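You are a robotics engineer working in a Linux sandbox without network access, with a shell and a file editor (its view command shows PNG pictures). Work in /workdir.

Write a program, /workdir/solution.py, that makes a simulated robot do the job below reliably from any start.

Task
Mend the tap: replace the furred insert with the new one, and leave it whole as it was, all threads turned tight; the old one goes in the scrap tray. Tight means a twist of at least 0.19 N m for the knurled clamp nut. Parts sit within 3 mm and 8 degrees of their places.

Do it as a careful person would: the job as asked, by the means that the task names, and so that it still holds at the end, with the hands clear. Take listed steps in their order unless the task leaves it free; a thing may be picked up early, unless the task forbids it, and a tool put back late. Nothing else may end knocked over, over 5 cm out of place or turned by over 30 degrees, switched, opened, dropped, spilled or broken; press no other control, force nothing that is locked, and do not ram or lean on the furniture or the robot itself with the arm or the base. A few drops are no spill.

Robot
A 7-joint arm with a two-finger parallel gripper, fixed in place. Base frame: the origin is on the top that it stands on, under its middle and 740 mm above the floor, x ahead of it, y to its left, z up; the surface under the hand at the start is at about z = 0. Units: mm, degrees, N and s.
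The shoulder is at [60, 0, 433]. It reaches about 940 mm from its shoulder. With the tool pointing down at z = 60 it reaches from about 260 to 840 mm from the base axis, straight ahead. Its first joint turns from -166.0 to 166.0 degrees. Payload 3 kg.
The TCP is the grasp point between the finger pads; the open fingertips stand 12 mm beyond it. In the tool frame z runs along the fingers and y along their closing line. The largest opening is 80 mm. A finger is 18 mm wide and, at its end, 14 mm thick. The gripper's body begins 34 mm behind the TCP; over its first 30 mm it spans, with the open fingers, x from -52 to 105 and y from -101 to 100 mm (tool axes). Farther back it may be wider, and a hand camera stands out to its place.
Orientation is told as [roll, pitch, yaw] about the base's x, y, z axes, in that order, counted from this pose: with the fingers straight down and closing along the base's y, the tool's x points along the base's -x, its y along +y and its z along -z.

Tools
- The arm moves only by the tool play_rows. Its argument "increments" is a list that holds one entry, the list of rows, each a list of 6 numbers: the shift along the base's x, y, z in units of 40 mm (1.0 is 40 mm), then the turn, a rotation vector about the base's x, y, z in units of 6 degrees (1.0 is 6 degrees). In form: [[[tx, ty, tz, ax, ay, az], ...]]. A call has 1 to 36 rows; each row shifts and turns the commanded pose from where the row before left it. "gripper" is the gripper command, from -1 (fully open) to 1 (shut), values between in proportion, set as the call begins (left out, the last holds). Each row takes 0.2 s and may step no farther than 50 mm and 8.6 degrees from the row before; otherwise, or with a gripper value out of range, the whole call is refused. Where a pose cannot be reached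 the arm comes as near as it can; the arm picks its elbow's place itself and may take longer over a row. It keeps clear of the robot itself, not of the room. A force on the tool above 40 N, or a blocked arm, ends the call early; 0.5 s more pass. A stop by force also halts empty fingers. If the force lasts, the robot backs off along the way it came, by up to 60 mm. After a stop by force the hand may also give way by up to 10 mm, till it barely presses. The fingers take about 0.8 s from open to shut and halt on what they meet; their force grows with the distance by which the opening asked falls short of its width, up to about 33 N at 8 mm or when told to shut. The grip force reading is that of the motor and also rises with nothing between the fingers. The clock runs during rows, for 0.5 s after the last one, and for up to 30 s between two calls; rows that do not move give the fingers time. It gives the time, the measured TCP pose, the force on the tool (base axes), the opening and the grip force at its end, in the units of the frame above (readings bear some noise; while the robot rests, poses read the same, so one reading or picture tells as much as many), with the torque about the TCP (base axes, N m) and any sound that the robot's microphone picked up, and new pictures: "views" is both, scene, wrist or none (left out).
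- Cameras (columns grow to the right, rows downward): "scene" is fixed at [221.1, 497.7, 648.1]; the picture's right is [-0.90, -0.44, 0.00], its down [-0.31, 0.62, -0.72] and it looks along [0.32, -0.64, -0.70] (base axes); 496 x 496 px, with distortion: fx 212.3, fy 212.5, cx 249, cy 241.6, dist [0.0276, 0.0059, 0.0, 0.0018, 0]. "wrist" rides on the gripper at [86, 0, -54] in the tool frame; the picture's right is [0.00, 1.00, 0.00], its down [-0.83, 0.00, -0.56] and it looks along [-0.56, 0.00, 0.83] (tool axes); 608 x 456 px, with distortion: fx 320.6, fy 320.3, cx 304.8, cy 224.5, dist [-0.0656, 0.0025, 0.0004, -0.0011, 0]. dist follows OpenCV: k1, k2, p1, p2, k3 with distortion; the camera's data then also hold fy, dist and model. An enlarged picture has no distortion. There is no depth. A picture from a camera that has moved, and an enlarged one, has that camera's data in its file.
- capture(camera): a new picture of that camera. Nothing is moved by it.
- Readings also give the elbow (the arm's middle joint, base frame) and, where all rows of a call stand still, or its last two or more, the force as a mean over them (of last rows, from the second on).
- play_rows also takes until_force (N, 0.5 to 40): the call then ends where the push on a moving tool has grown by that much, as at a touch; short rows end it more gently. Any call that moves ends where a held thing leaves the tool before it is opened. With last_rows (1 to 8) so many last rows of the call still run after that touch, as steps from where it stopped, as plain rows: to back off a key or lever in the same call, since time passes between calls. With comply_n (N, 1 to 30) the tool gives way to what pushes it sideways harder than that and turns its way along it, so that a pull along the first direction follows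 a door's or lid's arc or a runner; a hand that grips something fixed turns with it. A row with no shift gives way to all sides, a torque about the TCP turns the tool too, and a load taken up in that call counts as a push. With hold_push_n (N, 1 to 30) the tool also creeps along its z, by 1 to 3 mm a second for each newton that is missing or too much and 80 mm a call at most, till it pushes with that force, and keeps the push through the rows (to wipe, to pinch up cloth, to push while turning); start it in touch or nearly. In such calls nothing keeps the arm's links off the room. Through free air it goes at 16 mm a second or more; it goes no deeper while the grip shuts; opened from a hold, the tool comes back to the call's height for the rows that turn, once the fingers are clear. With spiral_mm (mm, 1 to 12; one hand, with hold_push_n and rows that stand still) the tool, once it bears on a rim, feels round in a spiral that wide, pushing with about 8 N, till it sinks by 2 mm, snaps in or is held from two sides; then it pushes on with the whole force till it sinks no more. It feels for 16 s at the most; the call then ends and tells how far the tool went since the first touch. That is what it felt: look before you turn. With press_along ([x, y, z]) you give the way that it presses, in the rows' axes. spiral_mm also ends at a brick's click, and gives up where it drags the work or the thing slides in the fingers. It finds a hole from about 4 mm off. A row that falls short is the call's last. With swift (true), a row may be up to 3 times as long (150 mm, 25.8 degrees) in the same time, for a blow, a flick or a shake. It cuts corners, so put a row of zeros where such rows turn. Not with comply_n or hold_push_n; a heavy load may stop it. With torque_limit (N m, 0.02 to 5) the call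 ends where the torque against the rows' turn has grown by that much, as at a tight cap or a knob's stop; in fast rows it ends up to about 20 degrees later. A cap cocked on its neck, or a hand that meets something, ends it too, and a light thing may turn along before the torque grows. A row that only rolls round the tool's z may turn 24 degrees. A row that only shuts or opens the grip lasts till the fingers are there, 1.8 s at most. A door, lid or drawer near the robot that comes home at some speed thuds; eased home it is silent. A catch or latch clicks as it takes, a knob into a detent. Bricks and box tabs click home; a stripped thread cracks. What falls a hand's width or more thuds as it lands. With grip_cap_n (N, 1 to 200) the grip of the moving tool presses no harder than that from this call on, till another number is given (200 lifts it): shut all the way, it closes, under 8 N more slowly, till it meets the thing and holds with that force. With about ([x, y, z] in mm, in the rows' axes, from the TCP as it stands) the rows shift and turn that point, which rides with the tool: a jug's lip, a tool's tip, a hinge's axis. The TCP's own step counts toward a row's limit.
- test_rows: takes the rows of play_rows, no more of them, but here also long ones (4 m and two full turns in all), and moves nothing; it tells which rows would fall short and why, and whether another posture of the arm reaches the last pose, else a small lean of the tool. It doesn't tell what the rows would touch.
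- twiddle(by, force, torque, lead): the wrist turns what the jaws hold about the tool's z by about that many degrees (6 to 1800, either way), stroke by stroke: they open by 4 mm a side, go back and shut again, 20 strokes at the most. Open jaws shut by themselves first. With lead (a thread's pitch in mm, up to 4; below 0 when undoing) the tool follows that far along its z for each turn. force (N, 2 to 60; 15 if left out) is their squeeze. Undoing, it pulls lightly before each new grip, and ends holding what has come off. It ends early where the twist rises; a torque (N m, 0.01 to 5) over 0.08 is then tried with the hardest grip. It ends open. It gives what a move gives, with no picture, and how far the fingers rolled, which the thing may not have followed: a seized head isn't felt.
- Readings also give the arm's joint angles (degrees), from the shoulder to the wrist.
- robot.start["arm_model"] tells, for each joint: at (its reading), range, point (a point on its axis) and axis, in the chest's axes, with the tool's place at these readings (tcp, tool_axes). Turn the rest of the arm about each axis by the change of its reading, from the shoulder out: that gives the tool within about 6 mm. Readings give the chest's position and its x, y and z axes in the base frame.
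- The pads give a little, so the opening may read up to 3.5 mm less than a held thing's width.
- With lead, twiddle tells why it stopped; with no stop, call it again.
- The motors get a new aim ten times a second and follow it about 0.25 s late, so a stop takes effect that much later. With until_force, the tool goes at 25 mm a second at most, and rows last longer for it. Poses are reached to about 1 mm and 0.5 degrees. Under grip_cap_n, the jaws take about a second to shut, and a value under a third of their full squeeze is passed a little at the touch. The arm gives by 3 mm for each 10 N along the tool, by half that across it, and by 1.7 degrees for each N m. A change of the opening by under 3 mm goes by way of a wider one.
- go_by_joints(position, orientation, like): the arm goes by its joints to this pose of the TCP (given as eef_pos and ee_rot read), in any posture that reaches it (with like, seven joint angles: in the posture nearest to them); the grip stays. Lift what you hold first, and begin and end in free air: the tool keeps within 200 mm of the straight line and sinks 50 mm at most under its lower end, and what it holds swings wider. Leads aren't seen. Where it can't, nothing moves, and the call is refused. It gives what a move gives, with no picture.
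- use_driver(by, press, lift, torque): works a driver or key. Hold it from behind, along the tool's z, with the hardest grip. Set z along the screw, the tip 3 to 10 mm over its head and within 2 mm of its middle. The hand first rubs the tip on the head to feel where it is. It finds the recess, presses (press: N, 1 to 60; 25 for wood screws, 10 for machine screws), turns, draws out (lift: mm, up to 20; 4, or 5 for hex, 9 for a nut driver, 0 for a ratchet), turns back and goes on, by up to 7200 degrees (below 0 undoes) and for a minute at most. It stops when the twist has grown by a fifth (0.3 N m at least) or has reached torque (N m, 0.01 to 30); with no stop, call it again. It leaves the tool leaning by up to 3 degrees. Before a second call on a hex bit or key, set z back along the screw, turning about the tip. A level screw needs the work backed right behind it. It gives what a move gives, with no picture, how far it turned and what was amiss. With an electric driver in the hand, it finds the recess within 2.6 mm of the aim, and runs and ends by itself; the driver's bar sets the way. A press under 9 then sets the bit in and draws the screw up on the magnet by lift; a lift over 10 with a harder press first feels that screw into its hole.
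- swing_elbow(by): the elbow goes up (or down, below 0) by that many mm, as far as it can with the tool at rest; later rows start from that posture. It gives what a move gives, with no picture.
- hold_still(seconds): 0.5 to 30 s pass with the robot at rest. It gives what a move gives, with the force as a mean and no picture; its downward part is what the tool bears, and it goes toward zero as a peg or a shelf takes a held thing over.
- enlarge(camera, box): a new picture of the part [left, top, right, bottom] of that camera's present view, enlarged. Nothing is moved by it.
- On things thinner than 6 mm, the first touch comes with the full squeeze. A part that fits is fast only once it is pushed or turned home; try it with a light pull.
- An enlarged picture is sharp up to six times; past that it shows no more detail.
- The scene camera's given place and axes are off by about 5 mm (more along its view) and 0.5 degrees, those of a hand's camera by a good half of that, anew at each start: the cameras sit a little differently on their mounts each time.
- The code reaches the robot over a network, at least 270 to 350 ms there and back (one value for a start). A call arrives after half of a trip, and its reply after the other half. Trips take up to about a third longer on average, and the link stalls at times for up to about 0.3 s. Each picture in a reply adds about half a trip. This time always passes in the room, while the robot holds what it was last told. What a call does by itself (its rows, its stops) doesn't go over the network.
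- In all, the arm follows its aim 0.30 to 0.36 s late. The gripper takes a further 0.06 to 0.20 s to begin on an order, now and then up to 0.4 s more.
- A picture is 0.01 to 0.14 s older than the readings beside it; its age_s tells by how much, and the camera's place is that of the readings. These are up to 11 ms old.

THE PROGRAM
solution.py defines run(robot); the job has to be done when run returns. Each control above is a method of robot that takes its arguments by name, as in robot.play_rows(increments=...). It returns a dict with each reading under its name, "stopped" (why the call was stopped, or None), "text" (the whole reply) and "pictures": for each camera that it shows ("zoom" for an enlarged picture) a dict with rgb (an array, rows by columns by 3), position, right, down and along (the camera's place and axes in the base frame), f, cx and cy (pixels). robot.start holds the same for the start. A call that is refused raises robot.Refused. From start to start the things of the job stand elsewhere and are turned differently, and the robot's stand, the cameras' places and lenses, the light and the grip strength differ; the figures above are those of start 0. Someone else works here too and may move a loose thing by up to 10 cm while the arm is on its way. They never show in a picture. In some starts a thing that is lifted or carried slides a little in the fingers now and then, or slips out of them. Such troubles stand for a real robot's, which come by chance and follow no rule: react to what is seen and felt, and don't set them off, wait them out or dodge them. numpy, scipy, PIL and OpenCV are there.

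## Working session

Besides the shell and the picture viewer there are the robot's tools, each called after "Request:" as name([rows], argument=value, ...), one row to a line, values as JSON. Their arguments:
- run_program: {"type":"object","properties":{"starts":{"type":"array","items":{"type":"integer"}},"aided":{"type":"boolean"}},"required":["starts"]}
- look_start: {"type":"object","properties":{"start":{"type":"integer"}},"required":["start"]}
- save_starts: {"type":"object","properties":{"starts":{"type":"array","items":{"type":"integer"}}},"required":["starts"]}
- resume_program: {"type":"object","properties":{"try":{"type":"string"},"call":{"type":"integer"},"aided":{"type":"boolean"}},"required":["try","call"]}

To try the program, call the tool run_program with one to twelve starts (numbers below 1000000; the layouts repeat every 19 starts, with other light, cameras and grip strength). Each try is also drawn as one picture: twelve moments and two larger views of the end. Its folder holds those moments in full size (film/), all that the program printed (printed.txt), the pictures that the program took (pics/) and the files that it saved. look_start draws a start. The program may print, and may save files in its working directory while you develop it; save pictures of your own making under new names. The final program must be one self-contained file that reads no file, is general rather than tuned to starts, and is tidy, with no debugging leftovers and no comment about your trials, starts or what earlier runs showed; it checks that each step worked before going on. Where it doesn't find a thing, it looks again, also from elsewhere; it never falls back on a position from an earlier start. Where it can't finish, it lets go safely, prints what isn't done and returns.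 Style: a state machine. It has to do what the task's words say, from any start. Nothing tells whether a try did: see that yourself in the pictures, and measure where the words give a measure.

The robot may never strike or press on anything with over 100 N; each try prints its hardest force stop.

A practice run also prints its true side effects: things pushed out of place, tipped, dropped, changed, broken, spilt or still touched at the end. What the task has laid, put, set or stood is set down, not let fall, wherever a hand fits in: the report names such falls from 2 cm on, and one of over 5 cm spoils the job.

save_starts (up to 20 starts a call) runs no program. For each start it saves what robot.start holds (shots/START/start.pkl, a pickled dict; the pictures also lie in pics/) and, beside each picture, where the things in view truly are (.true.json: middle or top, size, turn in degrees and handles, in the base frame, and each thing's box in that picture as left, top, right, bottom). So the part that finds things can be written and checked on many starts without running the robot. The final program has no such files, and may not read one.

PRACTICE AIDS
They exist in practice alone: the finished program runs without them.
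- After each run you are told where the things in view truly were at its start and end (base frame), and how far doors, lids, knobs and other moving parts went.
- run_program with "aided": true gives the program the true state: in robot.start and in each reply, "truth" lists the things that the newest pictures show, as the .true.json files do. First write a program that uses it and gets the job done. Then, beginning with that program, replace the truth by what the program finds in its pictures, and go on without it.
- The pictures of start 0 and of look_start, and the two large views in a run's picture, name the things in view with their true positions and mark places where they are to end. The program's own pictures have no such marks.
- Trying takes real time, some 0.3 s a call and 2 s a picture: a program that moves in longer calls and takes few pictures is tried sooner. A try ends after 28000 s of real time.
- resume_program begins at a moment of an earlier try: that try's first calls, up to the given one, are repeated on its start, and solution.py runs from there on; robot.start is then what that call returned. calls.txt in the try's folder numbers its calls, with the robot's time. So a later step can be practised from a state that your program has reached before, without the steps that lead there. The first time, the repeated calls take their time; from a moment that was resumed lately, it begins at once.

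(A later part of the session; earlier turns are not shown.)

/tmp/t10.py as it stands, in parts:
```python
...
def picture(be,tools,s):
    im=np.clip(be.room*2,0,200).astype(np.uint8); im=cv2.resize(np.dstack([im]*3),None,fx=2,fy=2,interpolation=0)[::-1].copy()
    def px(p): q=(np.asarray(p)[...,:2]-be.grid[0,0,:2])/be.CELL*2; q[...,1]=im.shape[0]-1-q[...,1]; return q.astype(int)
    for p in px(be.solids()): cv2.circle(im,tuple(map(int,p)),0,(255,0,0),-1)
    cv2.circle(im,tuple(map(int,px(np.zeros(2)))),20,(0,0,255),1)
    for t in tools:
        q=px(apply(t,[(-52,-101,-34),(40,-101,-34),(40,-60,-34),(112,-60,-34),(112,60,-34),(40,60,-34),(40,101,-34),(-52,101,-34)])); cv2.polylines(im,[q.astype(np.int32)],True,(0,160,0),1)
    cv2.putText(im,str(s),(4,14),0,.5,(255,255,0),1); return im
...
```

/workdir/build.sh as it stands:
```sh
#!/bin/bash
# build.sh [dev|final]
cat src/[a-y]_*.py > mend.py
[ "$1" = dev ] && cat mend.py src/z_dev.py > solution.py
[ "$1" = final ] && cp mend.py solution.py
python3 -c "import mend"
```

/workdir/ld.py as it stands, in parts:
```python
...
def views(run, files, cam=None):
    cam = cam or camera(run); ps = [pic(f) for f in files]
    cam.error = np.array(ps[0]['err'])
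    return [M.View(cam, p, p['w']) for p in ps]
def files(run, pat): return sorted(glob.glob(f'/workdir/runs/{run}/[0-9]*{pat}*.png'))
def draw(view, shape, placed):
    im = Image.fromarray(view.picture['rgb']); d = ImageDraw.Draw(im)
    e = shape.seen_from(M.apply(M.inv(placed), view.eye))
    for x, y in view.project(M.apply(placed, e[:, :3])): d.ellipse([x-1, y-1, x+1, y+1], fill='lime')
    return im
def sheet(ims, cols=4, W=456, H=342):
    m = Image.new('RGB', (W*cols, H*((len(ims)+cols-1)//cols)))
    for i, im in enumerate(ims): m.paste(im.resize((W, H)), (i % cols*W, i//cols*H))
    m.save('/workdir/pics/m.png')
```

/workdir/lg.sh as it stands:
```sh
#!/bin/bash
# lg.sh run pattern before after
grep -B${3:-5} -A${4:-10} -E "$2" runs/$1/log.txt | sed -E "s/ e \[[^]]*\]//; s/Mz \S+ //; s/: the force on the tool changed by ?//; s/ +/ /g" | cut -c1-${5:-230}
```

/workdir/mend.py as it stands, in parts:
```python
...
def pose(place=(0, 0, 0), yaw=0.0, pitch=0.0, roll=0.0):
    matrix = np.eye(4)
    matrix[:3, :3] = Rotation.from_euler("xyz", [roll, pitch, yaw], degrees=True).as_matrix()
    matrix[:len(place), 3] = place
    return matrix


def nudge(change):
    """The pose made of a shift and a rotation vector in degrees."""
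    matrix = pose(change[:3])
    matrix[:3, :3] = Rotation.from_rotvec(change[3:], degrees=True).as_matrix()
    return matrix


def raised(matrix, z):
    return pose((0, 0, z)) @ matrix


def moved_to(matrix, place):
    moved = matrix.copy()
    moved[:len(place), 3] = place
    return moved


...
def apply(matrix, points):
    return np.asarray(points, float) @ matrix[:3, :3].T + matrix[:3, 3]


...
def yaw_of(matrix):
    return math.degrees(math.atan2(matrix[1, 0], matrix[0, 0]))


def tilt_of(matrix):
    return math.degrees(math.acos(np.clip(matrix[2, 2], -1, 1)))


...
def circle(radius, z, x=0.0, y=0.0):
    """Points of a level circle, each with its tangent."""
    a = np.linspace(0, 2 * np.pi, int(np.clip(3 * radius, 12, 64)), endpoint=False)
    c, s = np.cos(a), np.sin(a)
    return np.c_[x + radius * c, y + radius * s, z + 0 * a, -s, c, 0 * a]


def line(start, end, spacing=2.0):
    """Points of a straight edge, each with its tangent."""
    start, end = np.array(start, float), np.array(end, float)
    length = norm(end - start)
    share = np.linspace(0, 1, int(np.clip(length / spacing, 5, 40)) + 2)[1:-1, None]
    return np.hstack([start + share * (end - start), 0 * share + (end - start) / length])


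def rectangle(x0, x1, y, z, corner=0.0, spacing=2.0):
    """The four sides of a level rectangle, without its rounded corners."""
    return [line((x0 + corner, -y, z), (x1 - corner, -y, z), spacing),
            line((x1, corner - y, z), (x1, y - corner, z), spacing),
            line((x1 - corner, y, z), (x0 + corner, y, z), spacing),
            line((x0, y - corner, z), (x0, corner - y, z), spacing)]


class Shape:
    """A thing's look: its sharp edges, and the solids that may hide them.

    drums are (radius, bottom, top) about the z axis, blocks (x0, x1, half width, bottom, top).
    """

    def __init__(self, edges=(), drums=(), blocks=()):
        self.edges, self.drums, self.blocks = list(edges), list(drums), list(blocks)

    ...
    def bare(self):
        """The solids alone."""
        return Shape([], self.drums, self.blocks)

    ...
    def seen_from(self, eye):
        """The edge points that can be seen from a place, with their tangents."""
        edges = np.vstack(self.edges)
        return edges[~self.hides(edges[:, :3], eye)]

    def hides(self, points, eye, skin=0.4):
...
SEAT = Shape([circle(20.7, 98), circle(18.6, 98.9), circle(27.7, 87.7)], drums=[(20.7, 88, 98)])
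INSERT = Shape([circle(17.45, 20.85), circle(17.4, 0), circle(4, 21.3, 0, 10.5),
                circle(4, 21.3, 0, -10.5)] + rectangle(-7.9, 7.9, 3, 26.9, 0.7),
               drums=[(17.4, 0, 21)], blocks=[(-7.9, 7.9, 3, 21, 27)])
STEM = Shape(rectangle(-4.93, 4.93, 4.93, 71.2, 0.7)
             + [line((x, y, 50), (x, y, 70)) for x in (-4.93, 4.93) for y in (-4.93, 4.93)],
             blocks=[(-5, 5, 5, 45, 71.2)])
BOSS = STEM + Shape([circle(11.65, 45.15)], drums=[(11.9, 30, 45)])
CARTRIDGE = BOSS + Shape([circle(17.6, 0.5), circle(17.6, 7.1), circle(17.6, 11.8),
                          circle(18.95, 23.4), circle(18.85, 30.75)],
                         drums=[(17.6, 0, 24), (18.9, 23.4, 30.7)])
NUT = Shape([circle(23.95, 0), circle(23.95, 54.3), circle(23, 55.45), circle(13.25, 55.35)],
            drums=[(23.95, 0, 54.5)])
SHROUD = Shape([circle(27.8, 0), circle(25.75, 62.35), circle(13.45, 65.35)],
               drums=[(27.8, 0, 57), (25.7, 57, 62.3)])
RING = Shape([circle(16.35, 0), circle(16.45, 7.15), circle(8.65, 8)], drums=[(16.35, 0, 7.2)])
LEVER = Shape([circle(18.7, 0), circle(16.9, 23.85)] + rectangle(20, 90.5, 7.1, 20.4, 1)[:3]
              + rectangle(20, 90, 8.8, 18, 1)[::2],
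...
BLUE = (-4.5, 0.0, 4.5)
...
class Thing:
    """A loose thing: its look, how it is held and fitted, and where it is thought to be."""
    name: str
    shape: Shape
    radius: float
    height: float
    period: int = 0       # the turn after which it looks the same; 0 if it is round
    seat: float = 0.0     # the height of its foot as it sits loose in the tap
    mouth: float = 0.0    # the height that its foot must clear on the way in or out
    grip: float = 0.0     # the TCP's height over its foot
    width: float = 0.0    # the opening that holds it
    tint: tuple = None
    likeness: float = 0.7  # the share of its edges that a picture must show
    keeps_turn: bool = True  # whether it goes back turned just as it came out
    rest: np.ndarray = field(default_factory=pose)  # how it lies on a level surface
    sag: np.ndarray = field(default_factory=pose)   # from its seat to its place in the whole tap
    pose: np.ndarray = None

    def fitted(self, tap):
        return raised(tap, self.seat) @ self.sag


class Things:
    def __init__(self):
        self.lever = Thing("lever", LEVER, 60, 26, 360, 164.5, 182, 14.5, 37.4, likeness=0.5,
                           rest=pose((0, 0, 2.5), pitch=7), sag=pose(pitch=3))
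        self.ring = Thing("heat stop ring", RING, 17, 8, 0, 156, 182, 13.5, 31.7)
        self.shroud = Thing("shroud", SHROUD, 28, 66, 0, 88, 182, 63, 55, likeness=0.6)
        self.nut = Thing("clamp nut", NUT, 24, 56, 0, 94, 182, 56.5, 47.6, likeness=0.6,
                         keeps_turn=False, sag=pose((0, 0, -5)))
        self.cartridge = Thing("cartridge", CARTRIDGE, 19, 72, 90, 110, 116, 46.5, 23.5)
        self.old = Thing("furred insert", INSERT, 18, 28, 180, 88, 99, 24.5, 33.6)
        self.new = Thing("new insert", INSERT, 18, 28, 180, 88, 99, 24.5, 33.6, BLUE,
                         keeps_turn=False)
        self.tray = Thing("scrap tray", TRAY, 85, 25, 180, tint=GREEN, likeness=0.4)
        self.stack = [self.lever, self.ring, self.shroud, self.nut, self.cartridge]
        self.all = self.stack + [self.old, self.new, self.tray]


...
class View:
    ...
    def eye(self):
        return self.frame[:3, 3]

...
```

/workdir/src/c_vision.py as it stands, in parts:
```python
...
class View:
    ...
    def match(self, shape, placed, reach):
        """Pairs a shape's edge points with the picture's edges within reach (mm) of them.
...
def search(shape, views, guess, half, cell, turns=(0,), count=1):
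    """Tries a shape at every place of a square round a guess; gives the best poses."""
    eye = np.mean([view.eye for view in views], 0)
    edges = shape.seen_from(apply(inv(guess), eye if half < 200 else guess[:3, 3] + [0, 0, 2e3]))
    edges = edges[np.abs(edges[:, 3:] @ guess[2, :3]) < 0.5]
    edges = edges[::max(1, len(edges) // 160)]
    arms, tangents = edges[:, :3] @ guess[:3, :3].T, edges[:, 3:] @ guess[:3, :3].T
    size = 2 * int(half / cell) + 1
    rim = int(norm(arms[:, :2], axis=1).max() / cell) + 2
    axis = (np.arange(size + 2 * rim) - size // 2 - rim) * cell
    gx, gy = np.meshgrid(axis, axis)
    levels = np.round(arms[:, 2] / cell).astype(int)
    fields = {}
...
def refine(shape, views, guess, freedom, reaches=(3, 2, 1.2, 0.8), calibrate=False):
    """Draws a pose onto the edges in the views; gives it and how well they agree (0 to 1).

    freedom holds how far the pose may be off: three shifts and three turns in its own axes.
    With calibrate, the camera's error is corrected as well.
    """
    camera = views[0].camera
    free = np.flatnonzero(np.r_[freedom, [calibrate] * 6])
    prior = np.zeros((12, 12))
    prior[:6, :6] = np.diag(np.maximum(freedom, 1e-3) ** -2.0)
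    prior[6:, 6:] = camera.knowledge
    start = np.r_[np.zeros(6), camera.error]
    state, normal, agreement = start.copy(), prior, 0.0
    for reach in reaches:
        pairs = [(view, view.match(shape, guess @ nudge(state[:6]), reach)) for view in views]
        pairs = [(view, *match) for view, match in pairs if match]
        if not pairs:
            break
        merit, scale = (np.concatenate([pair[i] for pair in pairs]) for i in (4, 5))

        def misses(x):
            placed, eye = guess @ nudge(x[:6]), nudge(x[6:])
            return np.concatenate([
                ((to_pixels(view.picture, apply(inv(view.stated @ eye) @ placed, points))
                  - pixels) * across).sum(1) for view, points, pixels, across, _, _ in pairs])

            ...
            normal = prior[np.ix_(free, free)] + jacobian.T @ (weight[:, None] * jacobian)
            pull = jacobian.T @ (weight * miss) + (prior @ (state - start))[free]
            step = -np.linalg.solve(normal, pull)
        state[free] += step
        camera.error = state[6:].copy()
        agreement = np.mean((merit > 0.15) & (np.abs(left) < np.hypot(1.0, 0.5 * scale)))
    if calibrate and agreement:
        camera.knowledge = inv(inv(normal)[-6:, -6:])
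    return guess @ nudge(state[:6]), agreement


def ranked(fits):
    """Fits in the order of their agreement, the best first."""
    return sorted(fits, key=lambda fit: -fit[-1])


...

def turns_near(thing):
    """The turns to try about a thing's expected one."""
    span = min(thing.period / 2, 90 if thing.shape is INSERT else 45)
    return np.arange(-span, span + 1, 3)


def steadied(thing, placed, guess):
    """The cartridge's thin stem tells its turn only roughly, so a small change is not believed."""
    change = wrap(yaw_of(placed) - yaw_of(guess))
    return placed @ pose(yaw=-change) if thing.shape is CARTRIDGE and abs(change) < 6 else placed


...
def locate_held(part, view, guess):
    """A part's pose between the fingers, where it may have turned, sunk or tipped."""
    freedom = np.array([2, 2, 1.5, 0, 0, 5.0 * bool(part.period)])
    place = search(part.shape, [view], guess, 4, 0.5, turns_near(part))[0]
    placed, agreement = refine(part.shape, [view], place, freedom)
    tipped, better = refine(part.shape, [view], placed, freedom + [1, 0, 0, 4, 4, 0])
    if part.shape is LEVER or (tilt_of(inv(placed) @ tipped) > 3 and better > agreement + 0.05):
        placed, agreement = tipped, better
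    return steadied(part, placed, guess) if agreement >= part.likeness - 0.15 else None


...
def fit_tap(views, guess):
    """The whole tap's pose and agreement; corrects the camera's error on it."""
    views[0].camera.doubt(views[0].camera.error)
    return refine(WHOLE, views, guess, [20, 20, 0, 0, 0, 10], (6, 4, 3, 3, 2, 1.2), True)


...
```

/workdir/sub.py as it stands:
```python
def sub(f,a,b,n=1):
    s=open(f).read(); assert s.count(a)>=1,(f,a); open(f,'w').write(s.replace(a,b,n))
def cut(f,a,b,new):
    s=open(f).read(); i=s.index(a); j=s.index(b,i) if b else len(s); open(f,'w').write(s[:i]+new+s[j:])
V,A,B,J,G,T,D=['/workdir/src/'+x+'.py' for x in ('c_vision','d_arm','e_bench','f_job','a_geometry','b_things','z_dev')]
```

```bash
cd /workdir; sed -i 's/(6, 4, 3, 3, 2, 1.2), True)/(8, 6, 4, 3, 3, 2, 1.2), True)/' src/c_vision.py; for r in $(grep -l "Slipped" runs/0[23]*/log.txt | cut -d/ -f2); do echo "#### $r"; ./lg.sh $r '^!! Slipped' 4 0 150; done 2>/dev/null | grep -v "pic \|grasp pose" | head -120
```

```text
#### 024_start46
107 n13 t 238.5 p [277.3, 619.6, 152.2] r [0.2, -0.2, -119.5] F [-0.1, -2.0, 0.0] w 47.5 f 42.8 j7 -182.4 
108 n7 {'until_f': 10} t 241.0 p [277.9, 619.2, 164.3] r [0.1, 0.0, -119.7] F [-1.2, 0.3, -1.8] w 47.5 f 42.6 j7 -181.9 
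== lift clamp nut tries 0
109 n19 {'until_f': 15} t 243.8 p [277.6, 620.0, 197.9] r [0.1, -0.1, -119.3] F [0.3, 0.2, -0.2] w 0.0 f 29.4 j7 -181.0 STOP stopped in row 10: the he
!! Slipped the clamp nut slipped from the fingers
#### 024_start49
== lift cartridge tries 0
176 n6 {'until_f': 15} t 378.1 p [163.6, 335.2, 71.9] r [-0.1, 0.0, 120.3] F [-0.2, -0.5, -0.2] w 23.3 f 33.0 j7 -114.0 
== fit cartridge tries 0
177 n10 t 380.7 p [157.4, 376.1, 178.7] r [0.1, 0.1, 125.4] F [-0.4, 0.6, 0.2] w 0.0 f 24.8 j7 -87.9 STOP stopped in row 8: the held thing left the to
!! Slipped the cartridge slipped from the fingers
#### 024_start55
== lift cartridge tries 0
175 n6 {'until_f': 15} t 360.9 p [249.2, -281.1, 70.3] r [0.0, 0.1, -15.2] F [0.5, -0.2, -1.3] w 23.9 f 37.1 j7 -110.5 
== fit cartridge tries 0
176 n13 t 363.4 p [279.7, -301.3, 179.2] r [0.0, 0.1, -12.0] F [-0.2, 0.3, -0.6] w 0.0 f 28.9 j7 -63.7 STOP stopped in row 8: the held thing left the 
!! Slipped the cartridge slipped from the fingers
--
195 n8 {'until_f': 10} t 400.8 p [255.9, -260.4, 46.2] r [-0.1, 0.1, -11.7] F [1.0, -0.1, 0.4] w 50.2 f 0.1 j7 -122.6 
196 n1 {'gripper': 1.0} t 402.3 p [256.0, -260.4, 46.2] r [-0.1, 0.0, -11.8] F [-0.2, 0.9, 0.0] w 23.5 f 37.1 j7 -122.5 
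== lift cartridge tries 1
197 n7 {'until_f': 15} t 404.7 p [255.9, -262.2, 72.0] r [-0.1, 0.0, -11.8] F [-1.1, 0.8, -0.7] w 13.3 f 37.3 j7 -114.8 
!! Slipped the cartridge slipped from the fingers
#### 030_start50
66 n8 {'until_f': 10} t 143.0 p [419.7, -457.6, 150.2] r [0.0, 0.0, -0.1] F [0.8, 0.5, 0.8] w 80.2 f 0.0 j -55 32 3 119 -4 28 -49 
67 n1 {'gripper': 1.0} t 145.3 p [419.7, -457.6, 150.1] r [0.0, 0.0, -0.1] F [-0.4, 0.5, 0.1] w 55.1 f 31.4 j -55 32 3 119 -4 28 -49 
== lift shroud tries 0
68 n22 {'until_f': 15} t 148.1 p [419.4, -456.9, 177.5] r [0.0, 0.0, -0.1] F [-0.3, -0.2, -0.5] w 13.1 f 32.3 j -55 29 3 120 -3 31 -50 STOP stopped in
!! Slipped the shroud slipped from the fingers
--
== lift new insert tries 0
186 n6 {'until_f': 15} t 403.0 p [408.4, -266.2, 48.7] r [0.3, 0.0, 7.2] F [0.3, 0.2, -0.6] w 33.8 f 32.4 j -36 37 -0 141 7 2 -50 
== fit new insert tries 0
187 n16 t 407.2 p [417.6, -447.1, 139.0] r [0.3, -0.2, 70.3] F [-0.6, -0.6, 0.2] w 0.0 f 23.9 j -60 33 8 120 -10 27 -115 STOP stopped in row 16: the h
!! Slipped the new insert slipped from the fingers
#### 030_start68
== lift clamp nut tries 0
195 n7 {'until_f': 15} t 407.1 p [267.7, 260.8, 80.9] r [0.3, -0.1, 104.8] F [-0.5, -1.0, -1.8] w 46.9 f 32.2 j 51 26 -0 161 -2 -7 -52 
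== fit clamp nut tries 0
196 n29 t 412.0 p [203.8, 366.6, 255.7] r [0.1, 0.0, 179.5] F [0.0, 0.4, -0.1] w 0.0 f 25.2 j 70 -7 -1 157 -0 30 -111 STOP stopped in row 20: the held
!! Slipped the clamp nut slipped from the fingers
--
== lift shroud tries 0
259 n6 {'until_f': 15} t 553.5 p [-76.9, 411.0, 87.6] r [-0.2, -0.1, 150.8] F [-0.1, 0.2, -0.3] w 54.7 f 31.8 j 110 29 -1 145 3 5 -45 
== fit shroud tries 0
260 n21 t 556.1 p [-75.8, 410.1, 258.9] r [-0.4, 0.0, 150.9] F [-0.1, 0.1, 0.0] w 0.0 f 22.8 j 108 -2 -0 150 -1 31 -42 STOP stopped in row 9: the held
!! Slipped the shroud slipped from the fingers
#### 033_start72
== lift heat stop ring tries 0
52 n9 {'until_f': 15} t 104.8 p [569.6, -78.6, 207.3] r [0.0, 0.1, 44.6] F [0.3, -0.8, -0.4] w 30.8 f 37.8 j 4 17 -12 134 7 29 -58 
== park heat stop ring tries 0
54 n22 t 111.2 p [591.1, 76.6, 92.0] r [0.3, -0.1, 135.0] F [-0.2, -0.6, 0.4] w 0.1 f 29.4 j 4 36 3 126 -6 18 -122 STOP stopped in row 22: the held th
!! Slipped the heat stop ring slipped from the fingers
#### 033_start76
== lift lever tries 2
46 n6 {'until_f': 15} t 103.6 p [521.3, 137.5, 53.7] r [0.0, 4.0, 0.3] F [0.1, 1.1, -1.4] w 37.4 f 25.6 j 18 38 -0 132 6 14 11 
== park lever tries 2
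48 n8 t 107.0 p [497.9, 114.1, 86.9] r [0.0, 3.7, 24.2] F [0.0, -0.1, 0.3] w 0.0 f 20.1 j 14 30 1 140 -4 13 -6 STOP stopped in row 8: the held thing l
!! Slipped the lever slipped from the fingers
--
225 n8 {'until_f': 10} t 481.5 p [460.9, 92.9, 56.3] r [0.0, -0.2, 60.2] F [-0.5, -0.5, 0.1] w 73.9 f 0.0 j 17 34 0 146 20 -0 -63 
226 n1 {'gripper': 1.0} t 483.7 p [460.9, 92.9, 56.3] r [0.0, -0.2, 60.2] F [1.0, -1.0, -0.3] w 48.0 f 25.9 j 17 34 0 146 20 -0 -63 
== lift clamp nut tries 0
227 n7 {'until_f': 15} t 486.8 p [460.8, 92.9, 81.3] r [0.0, -0.2, 60.2] F [0.4, 0.2, 0.4] w 0.1 f 20.6 j 20 29 -2 148 23 3 -65 STOP stopped in row 7:
!! Slipped the clamp nut slipped from the fingers
#### 033_start79
66 n8 {'until_f': 10} t 138.3 p [354.9, 324.1, 150.9] r [0.3, 0.1, 90.2] F [0.4, 0.3, 0.0] w 80.0 f 0.0 j 45 18 3 148 -2 15 -41 
67 n1 {'gripper': 1.0} t 140.8 p [354.8, 324.1, 150.9] r [0.3, 0.1, 90.1] F [-0.3, 0.4, -0.3] w 54.6 f 38.8 j 45 18 3 148 -2 15 -41 
== lift shroud tries 0
68 n22 {'until_f': 15} t 143.8 p [355.1, 324.0, 183.8] r [0.2, 0.0, 90.2] F [0.3, 0.0, -0.3] w 13.2 f 38.8 j 44 12 4 149 -2 20 -41 STOP stopped in row
!! Slipped the shroud slipped from the fingers
```

```bash
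cd /workdir; python3 - <<'E'
from ld import *
ims=[]
for r,p,idx in [('032_start13','near_furred',(0,1,2,3)),('032_start2','near_new',(0,1,2,3)),('032_start8','near_nut',(0,1,2,3)),('032_start3','near_ring',(0,1)),('032_start8','near_cartridge',(0,1))]:
    fs=files(r,p)
    for i in idx:
        im=Image.open(fs[i]); ims.append(im.crop((184,138,424,318)) if 'nut' not in p and 'cartr' not in p else im.crop((124,93,484,363)))
sheet(ims,4,456,342)
E
```

```text
(no output)
```

View /workdir/pics/m.png

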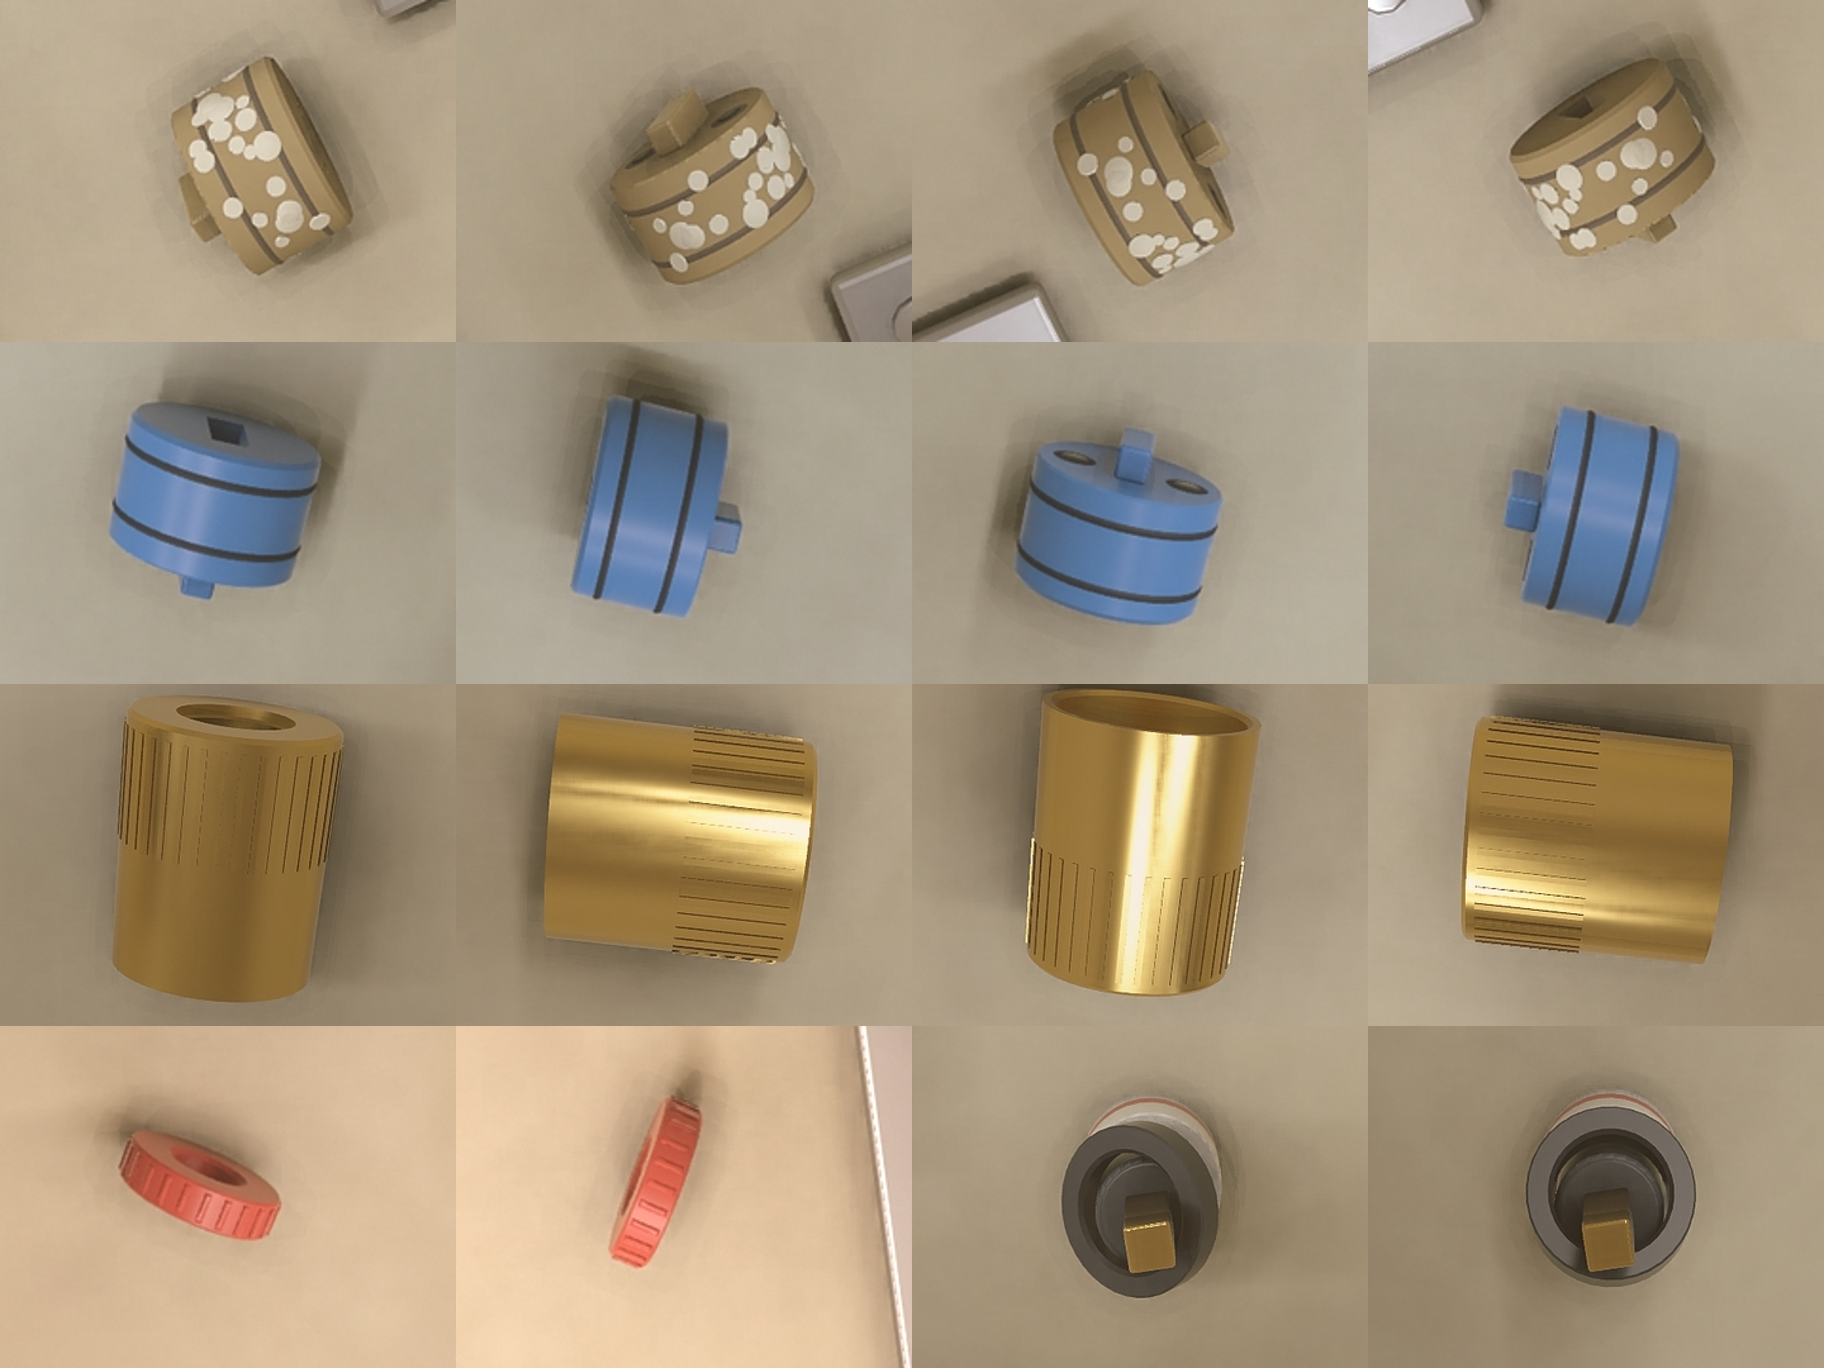

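```bash
cd /workdir; rm -rf src_v2; cp -r src src_v2; python3 - <<'E'
from sub import *
# geometry
sub(G,'''def raised(matrix, z):''','''def jogged(matrix, change):
    """A pose shifted and turned on the spot, in the base's axes."""
    return nudge(np.r_[matrix[:3, 3] + change[:3], change[3:]]) @ moved_to(matrix, (0, 0, 0))


def raised(matrix, z):''')
sub(G,'''        edges = np.vstack(self.edges)
        return edges[~self.hides(edges[:, :3], eye)]
''','''        edges = np.vstack(self.edges + self.flanks(eye))
        return edges[~self.hides(edges[:, :3], eye)]

    def flanks(self, eye):
        """The outlines of the drums that are seen from their side."""
        lines = []
        for radius, z0, z1 in self.drums:
            if norm(eye[:2]) > max(1.7 * abs(eye[2] - z1), 2 * radius):
                for side in (-1, 1):
                    angle = math.atan2(eye[1], eye[0]) + side * math.acos(radius / norm(eye[:2]))
                    x, y = radius * math.cos(angle), radius * math.sin(angle)
                    lines.append(line((x, y, z0), (x, y, z1)))
        return lines
''')
sub(G,'''class Shape:''','''def posts(x, y, z0, z1):
    """The four upright edges of a block."""
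    return [line((i * x, j * y, z0), (i * x, j * y, z1)) for i in (-1, 1) for j in (-1, 1)]


class Shape:''')
cut(T,"INSERT = Shape","RING = Shape",'''INSERT = Shape([circle(17.45, 20.85), circle(17.4, 0), circle(4, 21.3, 0, 10.5),
                circle(4, 21.3, 0, -10.5)] + rectangle(-7.9, 7.9, 3, 26.9, 0.7)
               + posts(7.9, 3, 21, 27) + rectangle(-3.6, 3.6, 3.6, 0),
               drums=[(17.4, 0, 21)], blocks=[(-7.9, 7.9, 3, 21, 27)])
STEM = Shape(rectangle(-4.93, 4.93, 4.93, 71.2, 0.7) + posts(4.93, 4.93, 50, 70),
             blocks=[(-5, 5, 5, 45, 71.2)])
BOSS = STEM + Shape([circle(11.65, 45.15)], drums=[(11.9, 30, 45)])
COLLAR = Shape([circle(18.95, 0), circle(18.85, 7.35)], drums=[(18.9, 0, 7.3)])
CORE = BOSS + Shape([circle(17.6, 0.5), circle(17.6, 7.1), circle(17.6, 11.8)],
                    drums=[(17.6, 0, 24)])
CARTRIDGE = CORE + COLLAR.raised(23.4)
NUT = Shape([circle(23.95, 0), circle(21.7, 0), circle(23.95, 54.3), circle(23, 55.45),
             circle(13.25, 55.35)], drums=[(23.95, 0, 54.5)])
SHROUD = Shape([circle(27.8, 0), circle(25.3, 0), circle(25.75, 62.35), circle(13.45, 65.35)],
               drums=[(27.8, 0, 57), (25.7, 57, 62.3)])
''')
sub(T,'''    tint: tuple = None
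''','''    waist: float = 0.0    # how far from its foot it is taken when it lies on its side
    crown: float = 0.0    # the height of its foot when it stands on its head
    tint: tuple = None
''')
sub(T,'''        return raised(tap, self.seat) @ self.sag
''','''        return raised(tap, self.seat) @ self.sag

    def rests(self, rolls):
        """The ways in which it may come to lie, with so many rolls when it is on its side."""
        rolls = np.linspace(0, self.period, rolls if self.period else 1, endpoint=False)
        sides = [pose((0, 0, self.radius), pitch=90) @ pose(yaw=roll) for roll in rolls]
        head = pose((0, 0, self.crown), pitch=180)
        return [self.rest] + sides * bool(self.waist) + [head] * bool(self.crown)

    def middle(self, placed):
        return apply(placed, (0, 0, self.height / 2))
''')
cut(T,"        self.ring = Thing","        self.tray = Thing",'''        self.ring = Thing("heat stop ring", RING, 16.5, 8, 0, 156, 182, 13.5, 31.7, 4)
        self.shroud = Thing("shroud", SHROUD, 28, 66, 0, 88, 182, 63, 55, 44, 65.5, likeness=0.6)
        self.nut = Thing("clamp nut", NUT, 24, 56, 0, 94, 182, 56.5, 47.6, 36, 55.5, likeness=0.6,
                         keeps_turn=False, sag=pose((0, 0, -5)))
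        self.collar = Thing("pressure ring", COLLAR, 19, 8, 0, 133.4, 182, 15.5, 37, 4)
        self.cartridge = Thing("cartridge", CARTRIDGE, 18, 72, 90, 110, 116, 46.5, 23.5, 13)
        self.old = Thing("furred insert", INSERT, 17.5, 28, 180, 88, 99, 24.5, 33.6, 10.5, 21)
        self.new = Thing("new insert", INSERT, 17.5, 28, 180, 88, 99, 24.5, 33.6, 10.5, 21, BLUE,
                         keeps_turn=False)
''')
# vision
sub(V,"edges[np.abs(edges[:, 3:] @ guess[2, :3]) < 0.5]","edges[np.abs(edges[:, 3:] @ guess[2, :3]) < 0.8]")
sub(V,"three shifts and three turns in its own axes.","three shifts and three turns in the base's axes.")
sub(V,"view.match(shape, guess @ nudge(state[:6]), reach)","view.match(shape, jogged(guess, state[:6]), reach)")
sub(V,"placed, eye = guess @ nudge(x[:6]), nudge(x[6:])","placed, eye = jogged(guess, x[:6]), nudge(x[6:])")
sub(V,"return guess @ nudge(state[:6]), agreement","return jogged(guess, state[:6]), agreement")
sub(V,"freedom + [1, 0, 0, 4, 4, 0]","freedom + [1, 1, 0, 4, 4, 0]")
sub(V,"if thing.shape is CARTRIDGE and abs","if thing.period == 90 and abs")
sub(V,'''def turns_near(''','''def identify(part, views, guesses, half, allowed):
    """A part's pose, however it has fallen, if close views show it near one of the guesses."""
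    fits = []
    for guess in guesses:
        turns = np.arange(0, part.period or 1, 4) if tilt_of(guess) % 180 < 45 else range(0, 360, 6)
        places = search(part.shape, views, guess, half, 1.5, turns, 2)
        fits += [refine(part.shape, views, place, [2, 2, 0, 0, 0, 4], (3, 2, 1.2))
                 for place in places if allowed(place)]
    fits = ranked(fits)[:4]
    for placed, _ in fits[:]:
        tipped, agreement = refine(part.shape, views, placed, [3, 3, 5, 8, 8, 4], (5, 4, 3, 2, 1.2))
        fits.append((tipped, agreement - 0.06))
    return ranked(fits)


def turns_near(''')
E
./build.sh; cat > /tmp/t32.py <<'E'
from ld import *
import sys,time,re
th=M.Things(); th.cartridge.shape=M.CORE+M.COLLAR.raised(23.4).bare()
parts=dict(lever=th.lever,ring=th.ring,shroud=th.shroud,nut=th.nut,cartridge=th.cartridge,furred=th.old,new=th.new)
N=dict(lever='tap lever',ring='heat stop ring',shroud='tap shroud',nut='knurled clamp nut',cartridge='tap cartridge',furred='furred insert',new='new insert')
ims=[]
for s in sys.argv[1:]:
    run='032_start'+s
    for k,part in parts.items():
        fs=files(run,'near_'+k)
        if not fs: continue
        vs=views(run,fs); t=vs[-1].picture['truth'][N[k]]; c=np.array(t['centre']); t0=time.time()
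        spot=c[:2]+[6,-5]
        fits=M.identify(part,vs,[M.pose(spot)@r for r in part.rests(4)],15+part.height/2+40*(k=='lever'),lambda p:True)
        p,a=fits[0]
        other=[(round(b,2),round(M.tilt_of(q))) for q,b in fits[1:] if p[:3,2]@q[:3,2]<0.5][:1]
        print(s,k,'true tilt',t.get('tilt'),'yaw',t['yaw'],'| a %.2f tilt %.0f axis %.0f yaw %.0f'%(a,M.tilt_of(p),np.degrees(np.arctan2(p[1,2],p[0,2])),M.yaw_of(p)),'d',(part.middle(p)-c).round(1),'other',other,'%.1fs'%(time.time()-t0),flush=True)
        if (t.get('tilt') or 0)>10: ims.append(draw(vs[1],part.shape,p))
pickle.dump(ims,open('/tmp/ims%s.pkl'%sys.argv[1],'wb'))
E
(python3 - 0 2 3 10 < /tmp/t32.py > /tmp/o1 & python3 - 8 13 14 17 < /tmp/t32.py > /tmp/o2; wait); cat /tmp/o1 /tmp/o2
```

```text
0 lever true tilt 7 yaw 122.0 | a 0.68 tilt 7 axis 122 yaw 122 d [ 19.4 -31.2   4.4] other [] 2.3s
0 ring true tilt 0 yaw 60.0 | a 0.57 tilt 4 axis 70 yaw -0 d [0.3 0.  1.7] other [(np.float64(0.11), 90)] 1.1s
0 shroud true tilt 0 yaw 59.0 | a 0.73 tilt 1 axis 41 yaw 0 d [ 0.5 -0.9  1.5] other [(np.float64(0.4), 180)] 2.7s
0 nut true tilt 0 yaw 88.0 | a 0.77 tilt 0 axis 0 yaw 0 d [ 0.8 -0.5  0. ] other [(np.float64(0.43), 179)] 2.2s
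0 cartridge true tilt 0 yaw 90.0 | a 0.72 tilt 0 axis 0 yaw 2 d [-0.  -0.4 -0. ] other [(np.float64(0.14), 90)] 5.1s
0 furred true tilt 90 yaw 44.0 | a 0.63 tilt 90 axis -46 yaw 44 d [ 0.9 -0.4 -0.5] other [(np.float64(0.5), 90)] 4.1s
0 new true tilt 0 yaw -128.0 | a 0.85 tilt 0 axis 0 yaw 52 d [ 0.4 -0.2  0. ] other [(np.float64(0.8), 180)] 3.6s
2 lever true tilt 176 yaw 175.0 | a 0.48 tilt 7 axis 177 yaw 177 d [38.  -1.5  4.4] other [] 2.4s
2 ring true tilt 180 yaw -48.0 | a 0.61 tilt 0 axis 0 yaw 0 d [-0.2  0.7  0. ] other [(np.float64(0.1), 90)] 1.0s
2 shroud true tilt 0 yaw 120.0 | a 0.60 tilt 1 axis -166 yaw 0 d [ 0.  -0.1  2.1] other [(np.float64(0.34), 180)] 2.3s
2 nut true tilt 0 yaw -88.0 | a 0.70 tilt 0 axis 0 yaw 0 d [ 0.  -0.2  0. ] other [(np.float64(0.49), 180)] 1.9s
2 cartridge true tilt 89 yaw 155.0 | a 0.57 tilt 90 axis -116 yaw -26 d [-1.  -0.6  0. ] other [] 5.1s
2 furred true tilt 0 yaw 117.0 | a 0.75 tilt 0 axis 0 yaw 117 d [-0.1  0.5  0. ] other [(np.float64(0.66), 179)] 3.6s
2 new true tilt 90 yaw 92.0 | a 0.54 tilt 90 axis -179 yaw -179 d [-0.4  0.3 -0.5] other [] 3.7s
3 lever true tilt 7 yaw 120.0 | a 0.69 tilt 7 axis 120 yaw 120 d [ 17.6 -32.2   4.4] other [] 2.4s
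3 ring true tilt 90 yaw 11.0 | a 0.64 tilt 90 axis 101 yaw 101 d [ 0.5 -0.4 -0.5] other [(np.float64(0.63), 90)] 1.0s
3 shroud true tilt 0 yaw 90.0 | a 0.82 tilt 0 axis 0 yaw 0 d [-0.  -0.8 -0. ] other [(np.float64(0.39), 176)] 2.3s
3 nut true tilt 0 yaw 91.0 | a 0.78 tilt 0 axis 150 yaw 0 d [ 0.5 -0.   1. ] other [(np.float64(0.45), 180)] 1.9s
3 cartridge true tilt 0 yaw 31.0 | a 0.66 tilt 0 axis 0 yaw 26 d [ 0.  -0.5  0. ] other [(np.float64(0.15), 90)] 4.9s
3 furred true tilt 0 yaw 30.0 | a 0.73 tilt 0 axis 0 yaw 29 d [ 0.5 -0.7  0. ] other [(np.float64(0.65), 180)] 3.3s
3 new true tilt 0 yaw 94.0 | a 0.79 tilt 0 axis 0 yaw 95 d [ 0.3 -0.2  0. ] other [(np.float64(0.75), 180)] 3.1s
10 lever true tilt 176 yaw -165.0 | a 0.43 tilt 7 axis -164 yaw -164 d [36.8 10.9  4.4] other [] 2.1s
8 ring true tilt 0 yaw -30.0 | a 0.60 tilt 3 axis -115 yaw -0 d [ 0.3 -0.2  1.9] other [(np.float64(0.12), 90)] 0.9s
8 nut true tilt 90 yaw 83.0 | a 0.68 tilt 90 axis 174 yaw 174 d [ 0.4 -0.1  0. ] other [(np.float64(0.58), 90)] 1.8s
8 cartridge true tilt 0 yaw 4.0 | a 0.62 tilt 0 axis 0 yaw 3 d [ 0.5 -0.2 -0. ] other [(np.float64(0.15), 90)] 5.2s
8 furred true tilt 90 yaw -125.0 | a 0.58 tilt 91 axis 144 yaw -127 d [-0.3  0.3 -0.2] other [(np.float64(0.5), 90)] 3.5s
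13 lever true tilt 176 yaw 98.0 | a 0.43 tilt 7 axis 97 yaw 97 d [  5.2 -34.8   4.4] other [] 2.4s
13 nut true tilt 0 yaw 0.0 | a 0.73 tilt 0 axis 34 yaw 0 d [ 0.5 -0.3  1.7] other [(np.float64(0.51), 180)] 2.1s
13 cartridge true tilt 0 yaw -57.0 | a 0.58 tilt 0 axis 0 yaw 34 d [ 0.3  0.  -0. ] other [(np.float64(0.14), 90)] 5.9s
13 furred true tilt 90 yaw -174.0 | a 0.47 tilt 90 axis -85 yaw 5 d [ 0.7 -0.5 -0.5] other [] 3.6s
13 new true tilt 0 yaw 30.0 | a 0.73 tilt 1 axis -162 yaw 30 d [-0.  -0.5  1.9] other [(np.float64(0.68), 178)] 3.3s
14 lever true tilt 7 yaw 90.0 | a 0.65 tilt 7 axis 90 yaw 90 d [  0.3 -36.1   4.4] other [] 2.3s
14 ring true tilt 180 yaw -80.0 | a 0.64 tilt 0 axis 0 yaw 0 d [ 1.  -0.7  0. ] other [(np.float64(0.15), 90)] 1.0s
17 lever true tilt 7 yaw 113.0 | a 0.54 tilt 8 axis 112 yaw 113 d [ 12.8 -33.8   5.3] other [] 2.1s
17 shroud true tilt 0 yaw 86.0 | a 0.66 tilt 1 axis 51 yaw -0 d [-1.3 -0.7  2.4] other [(np.float64(0.4), 180)] 2.2s
17 nut true tilt 90 yaw -164.0 | a 0.65 tilt 90 axis -74 yaw -74 d [-0.8  0.2  0. ] other [(np.float64(0.56), 90)] 2.0s
17 cartridge true tilt 90 yaw 163.0 | a 0.65 tilt 90 axis 73 yaw 163 d [-0.5  1.1  0. ] other [] 4.7s
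17 furred true tilt 90 yaw -54.0 | a 0.52 tilt 90 axis -144 yaw -54 d [-1.6 -0.8 -0.5] other [] 3.6s
17 new true tilt 0 yaw 13.0 | a 0.78 tilt 1 axis 48 yaw 13 d [-0.5 -0.   1.1] other [(np.float64(0.72), 180)] 3.3s
```

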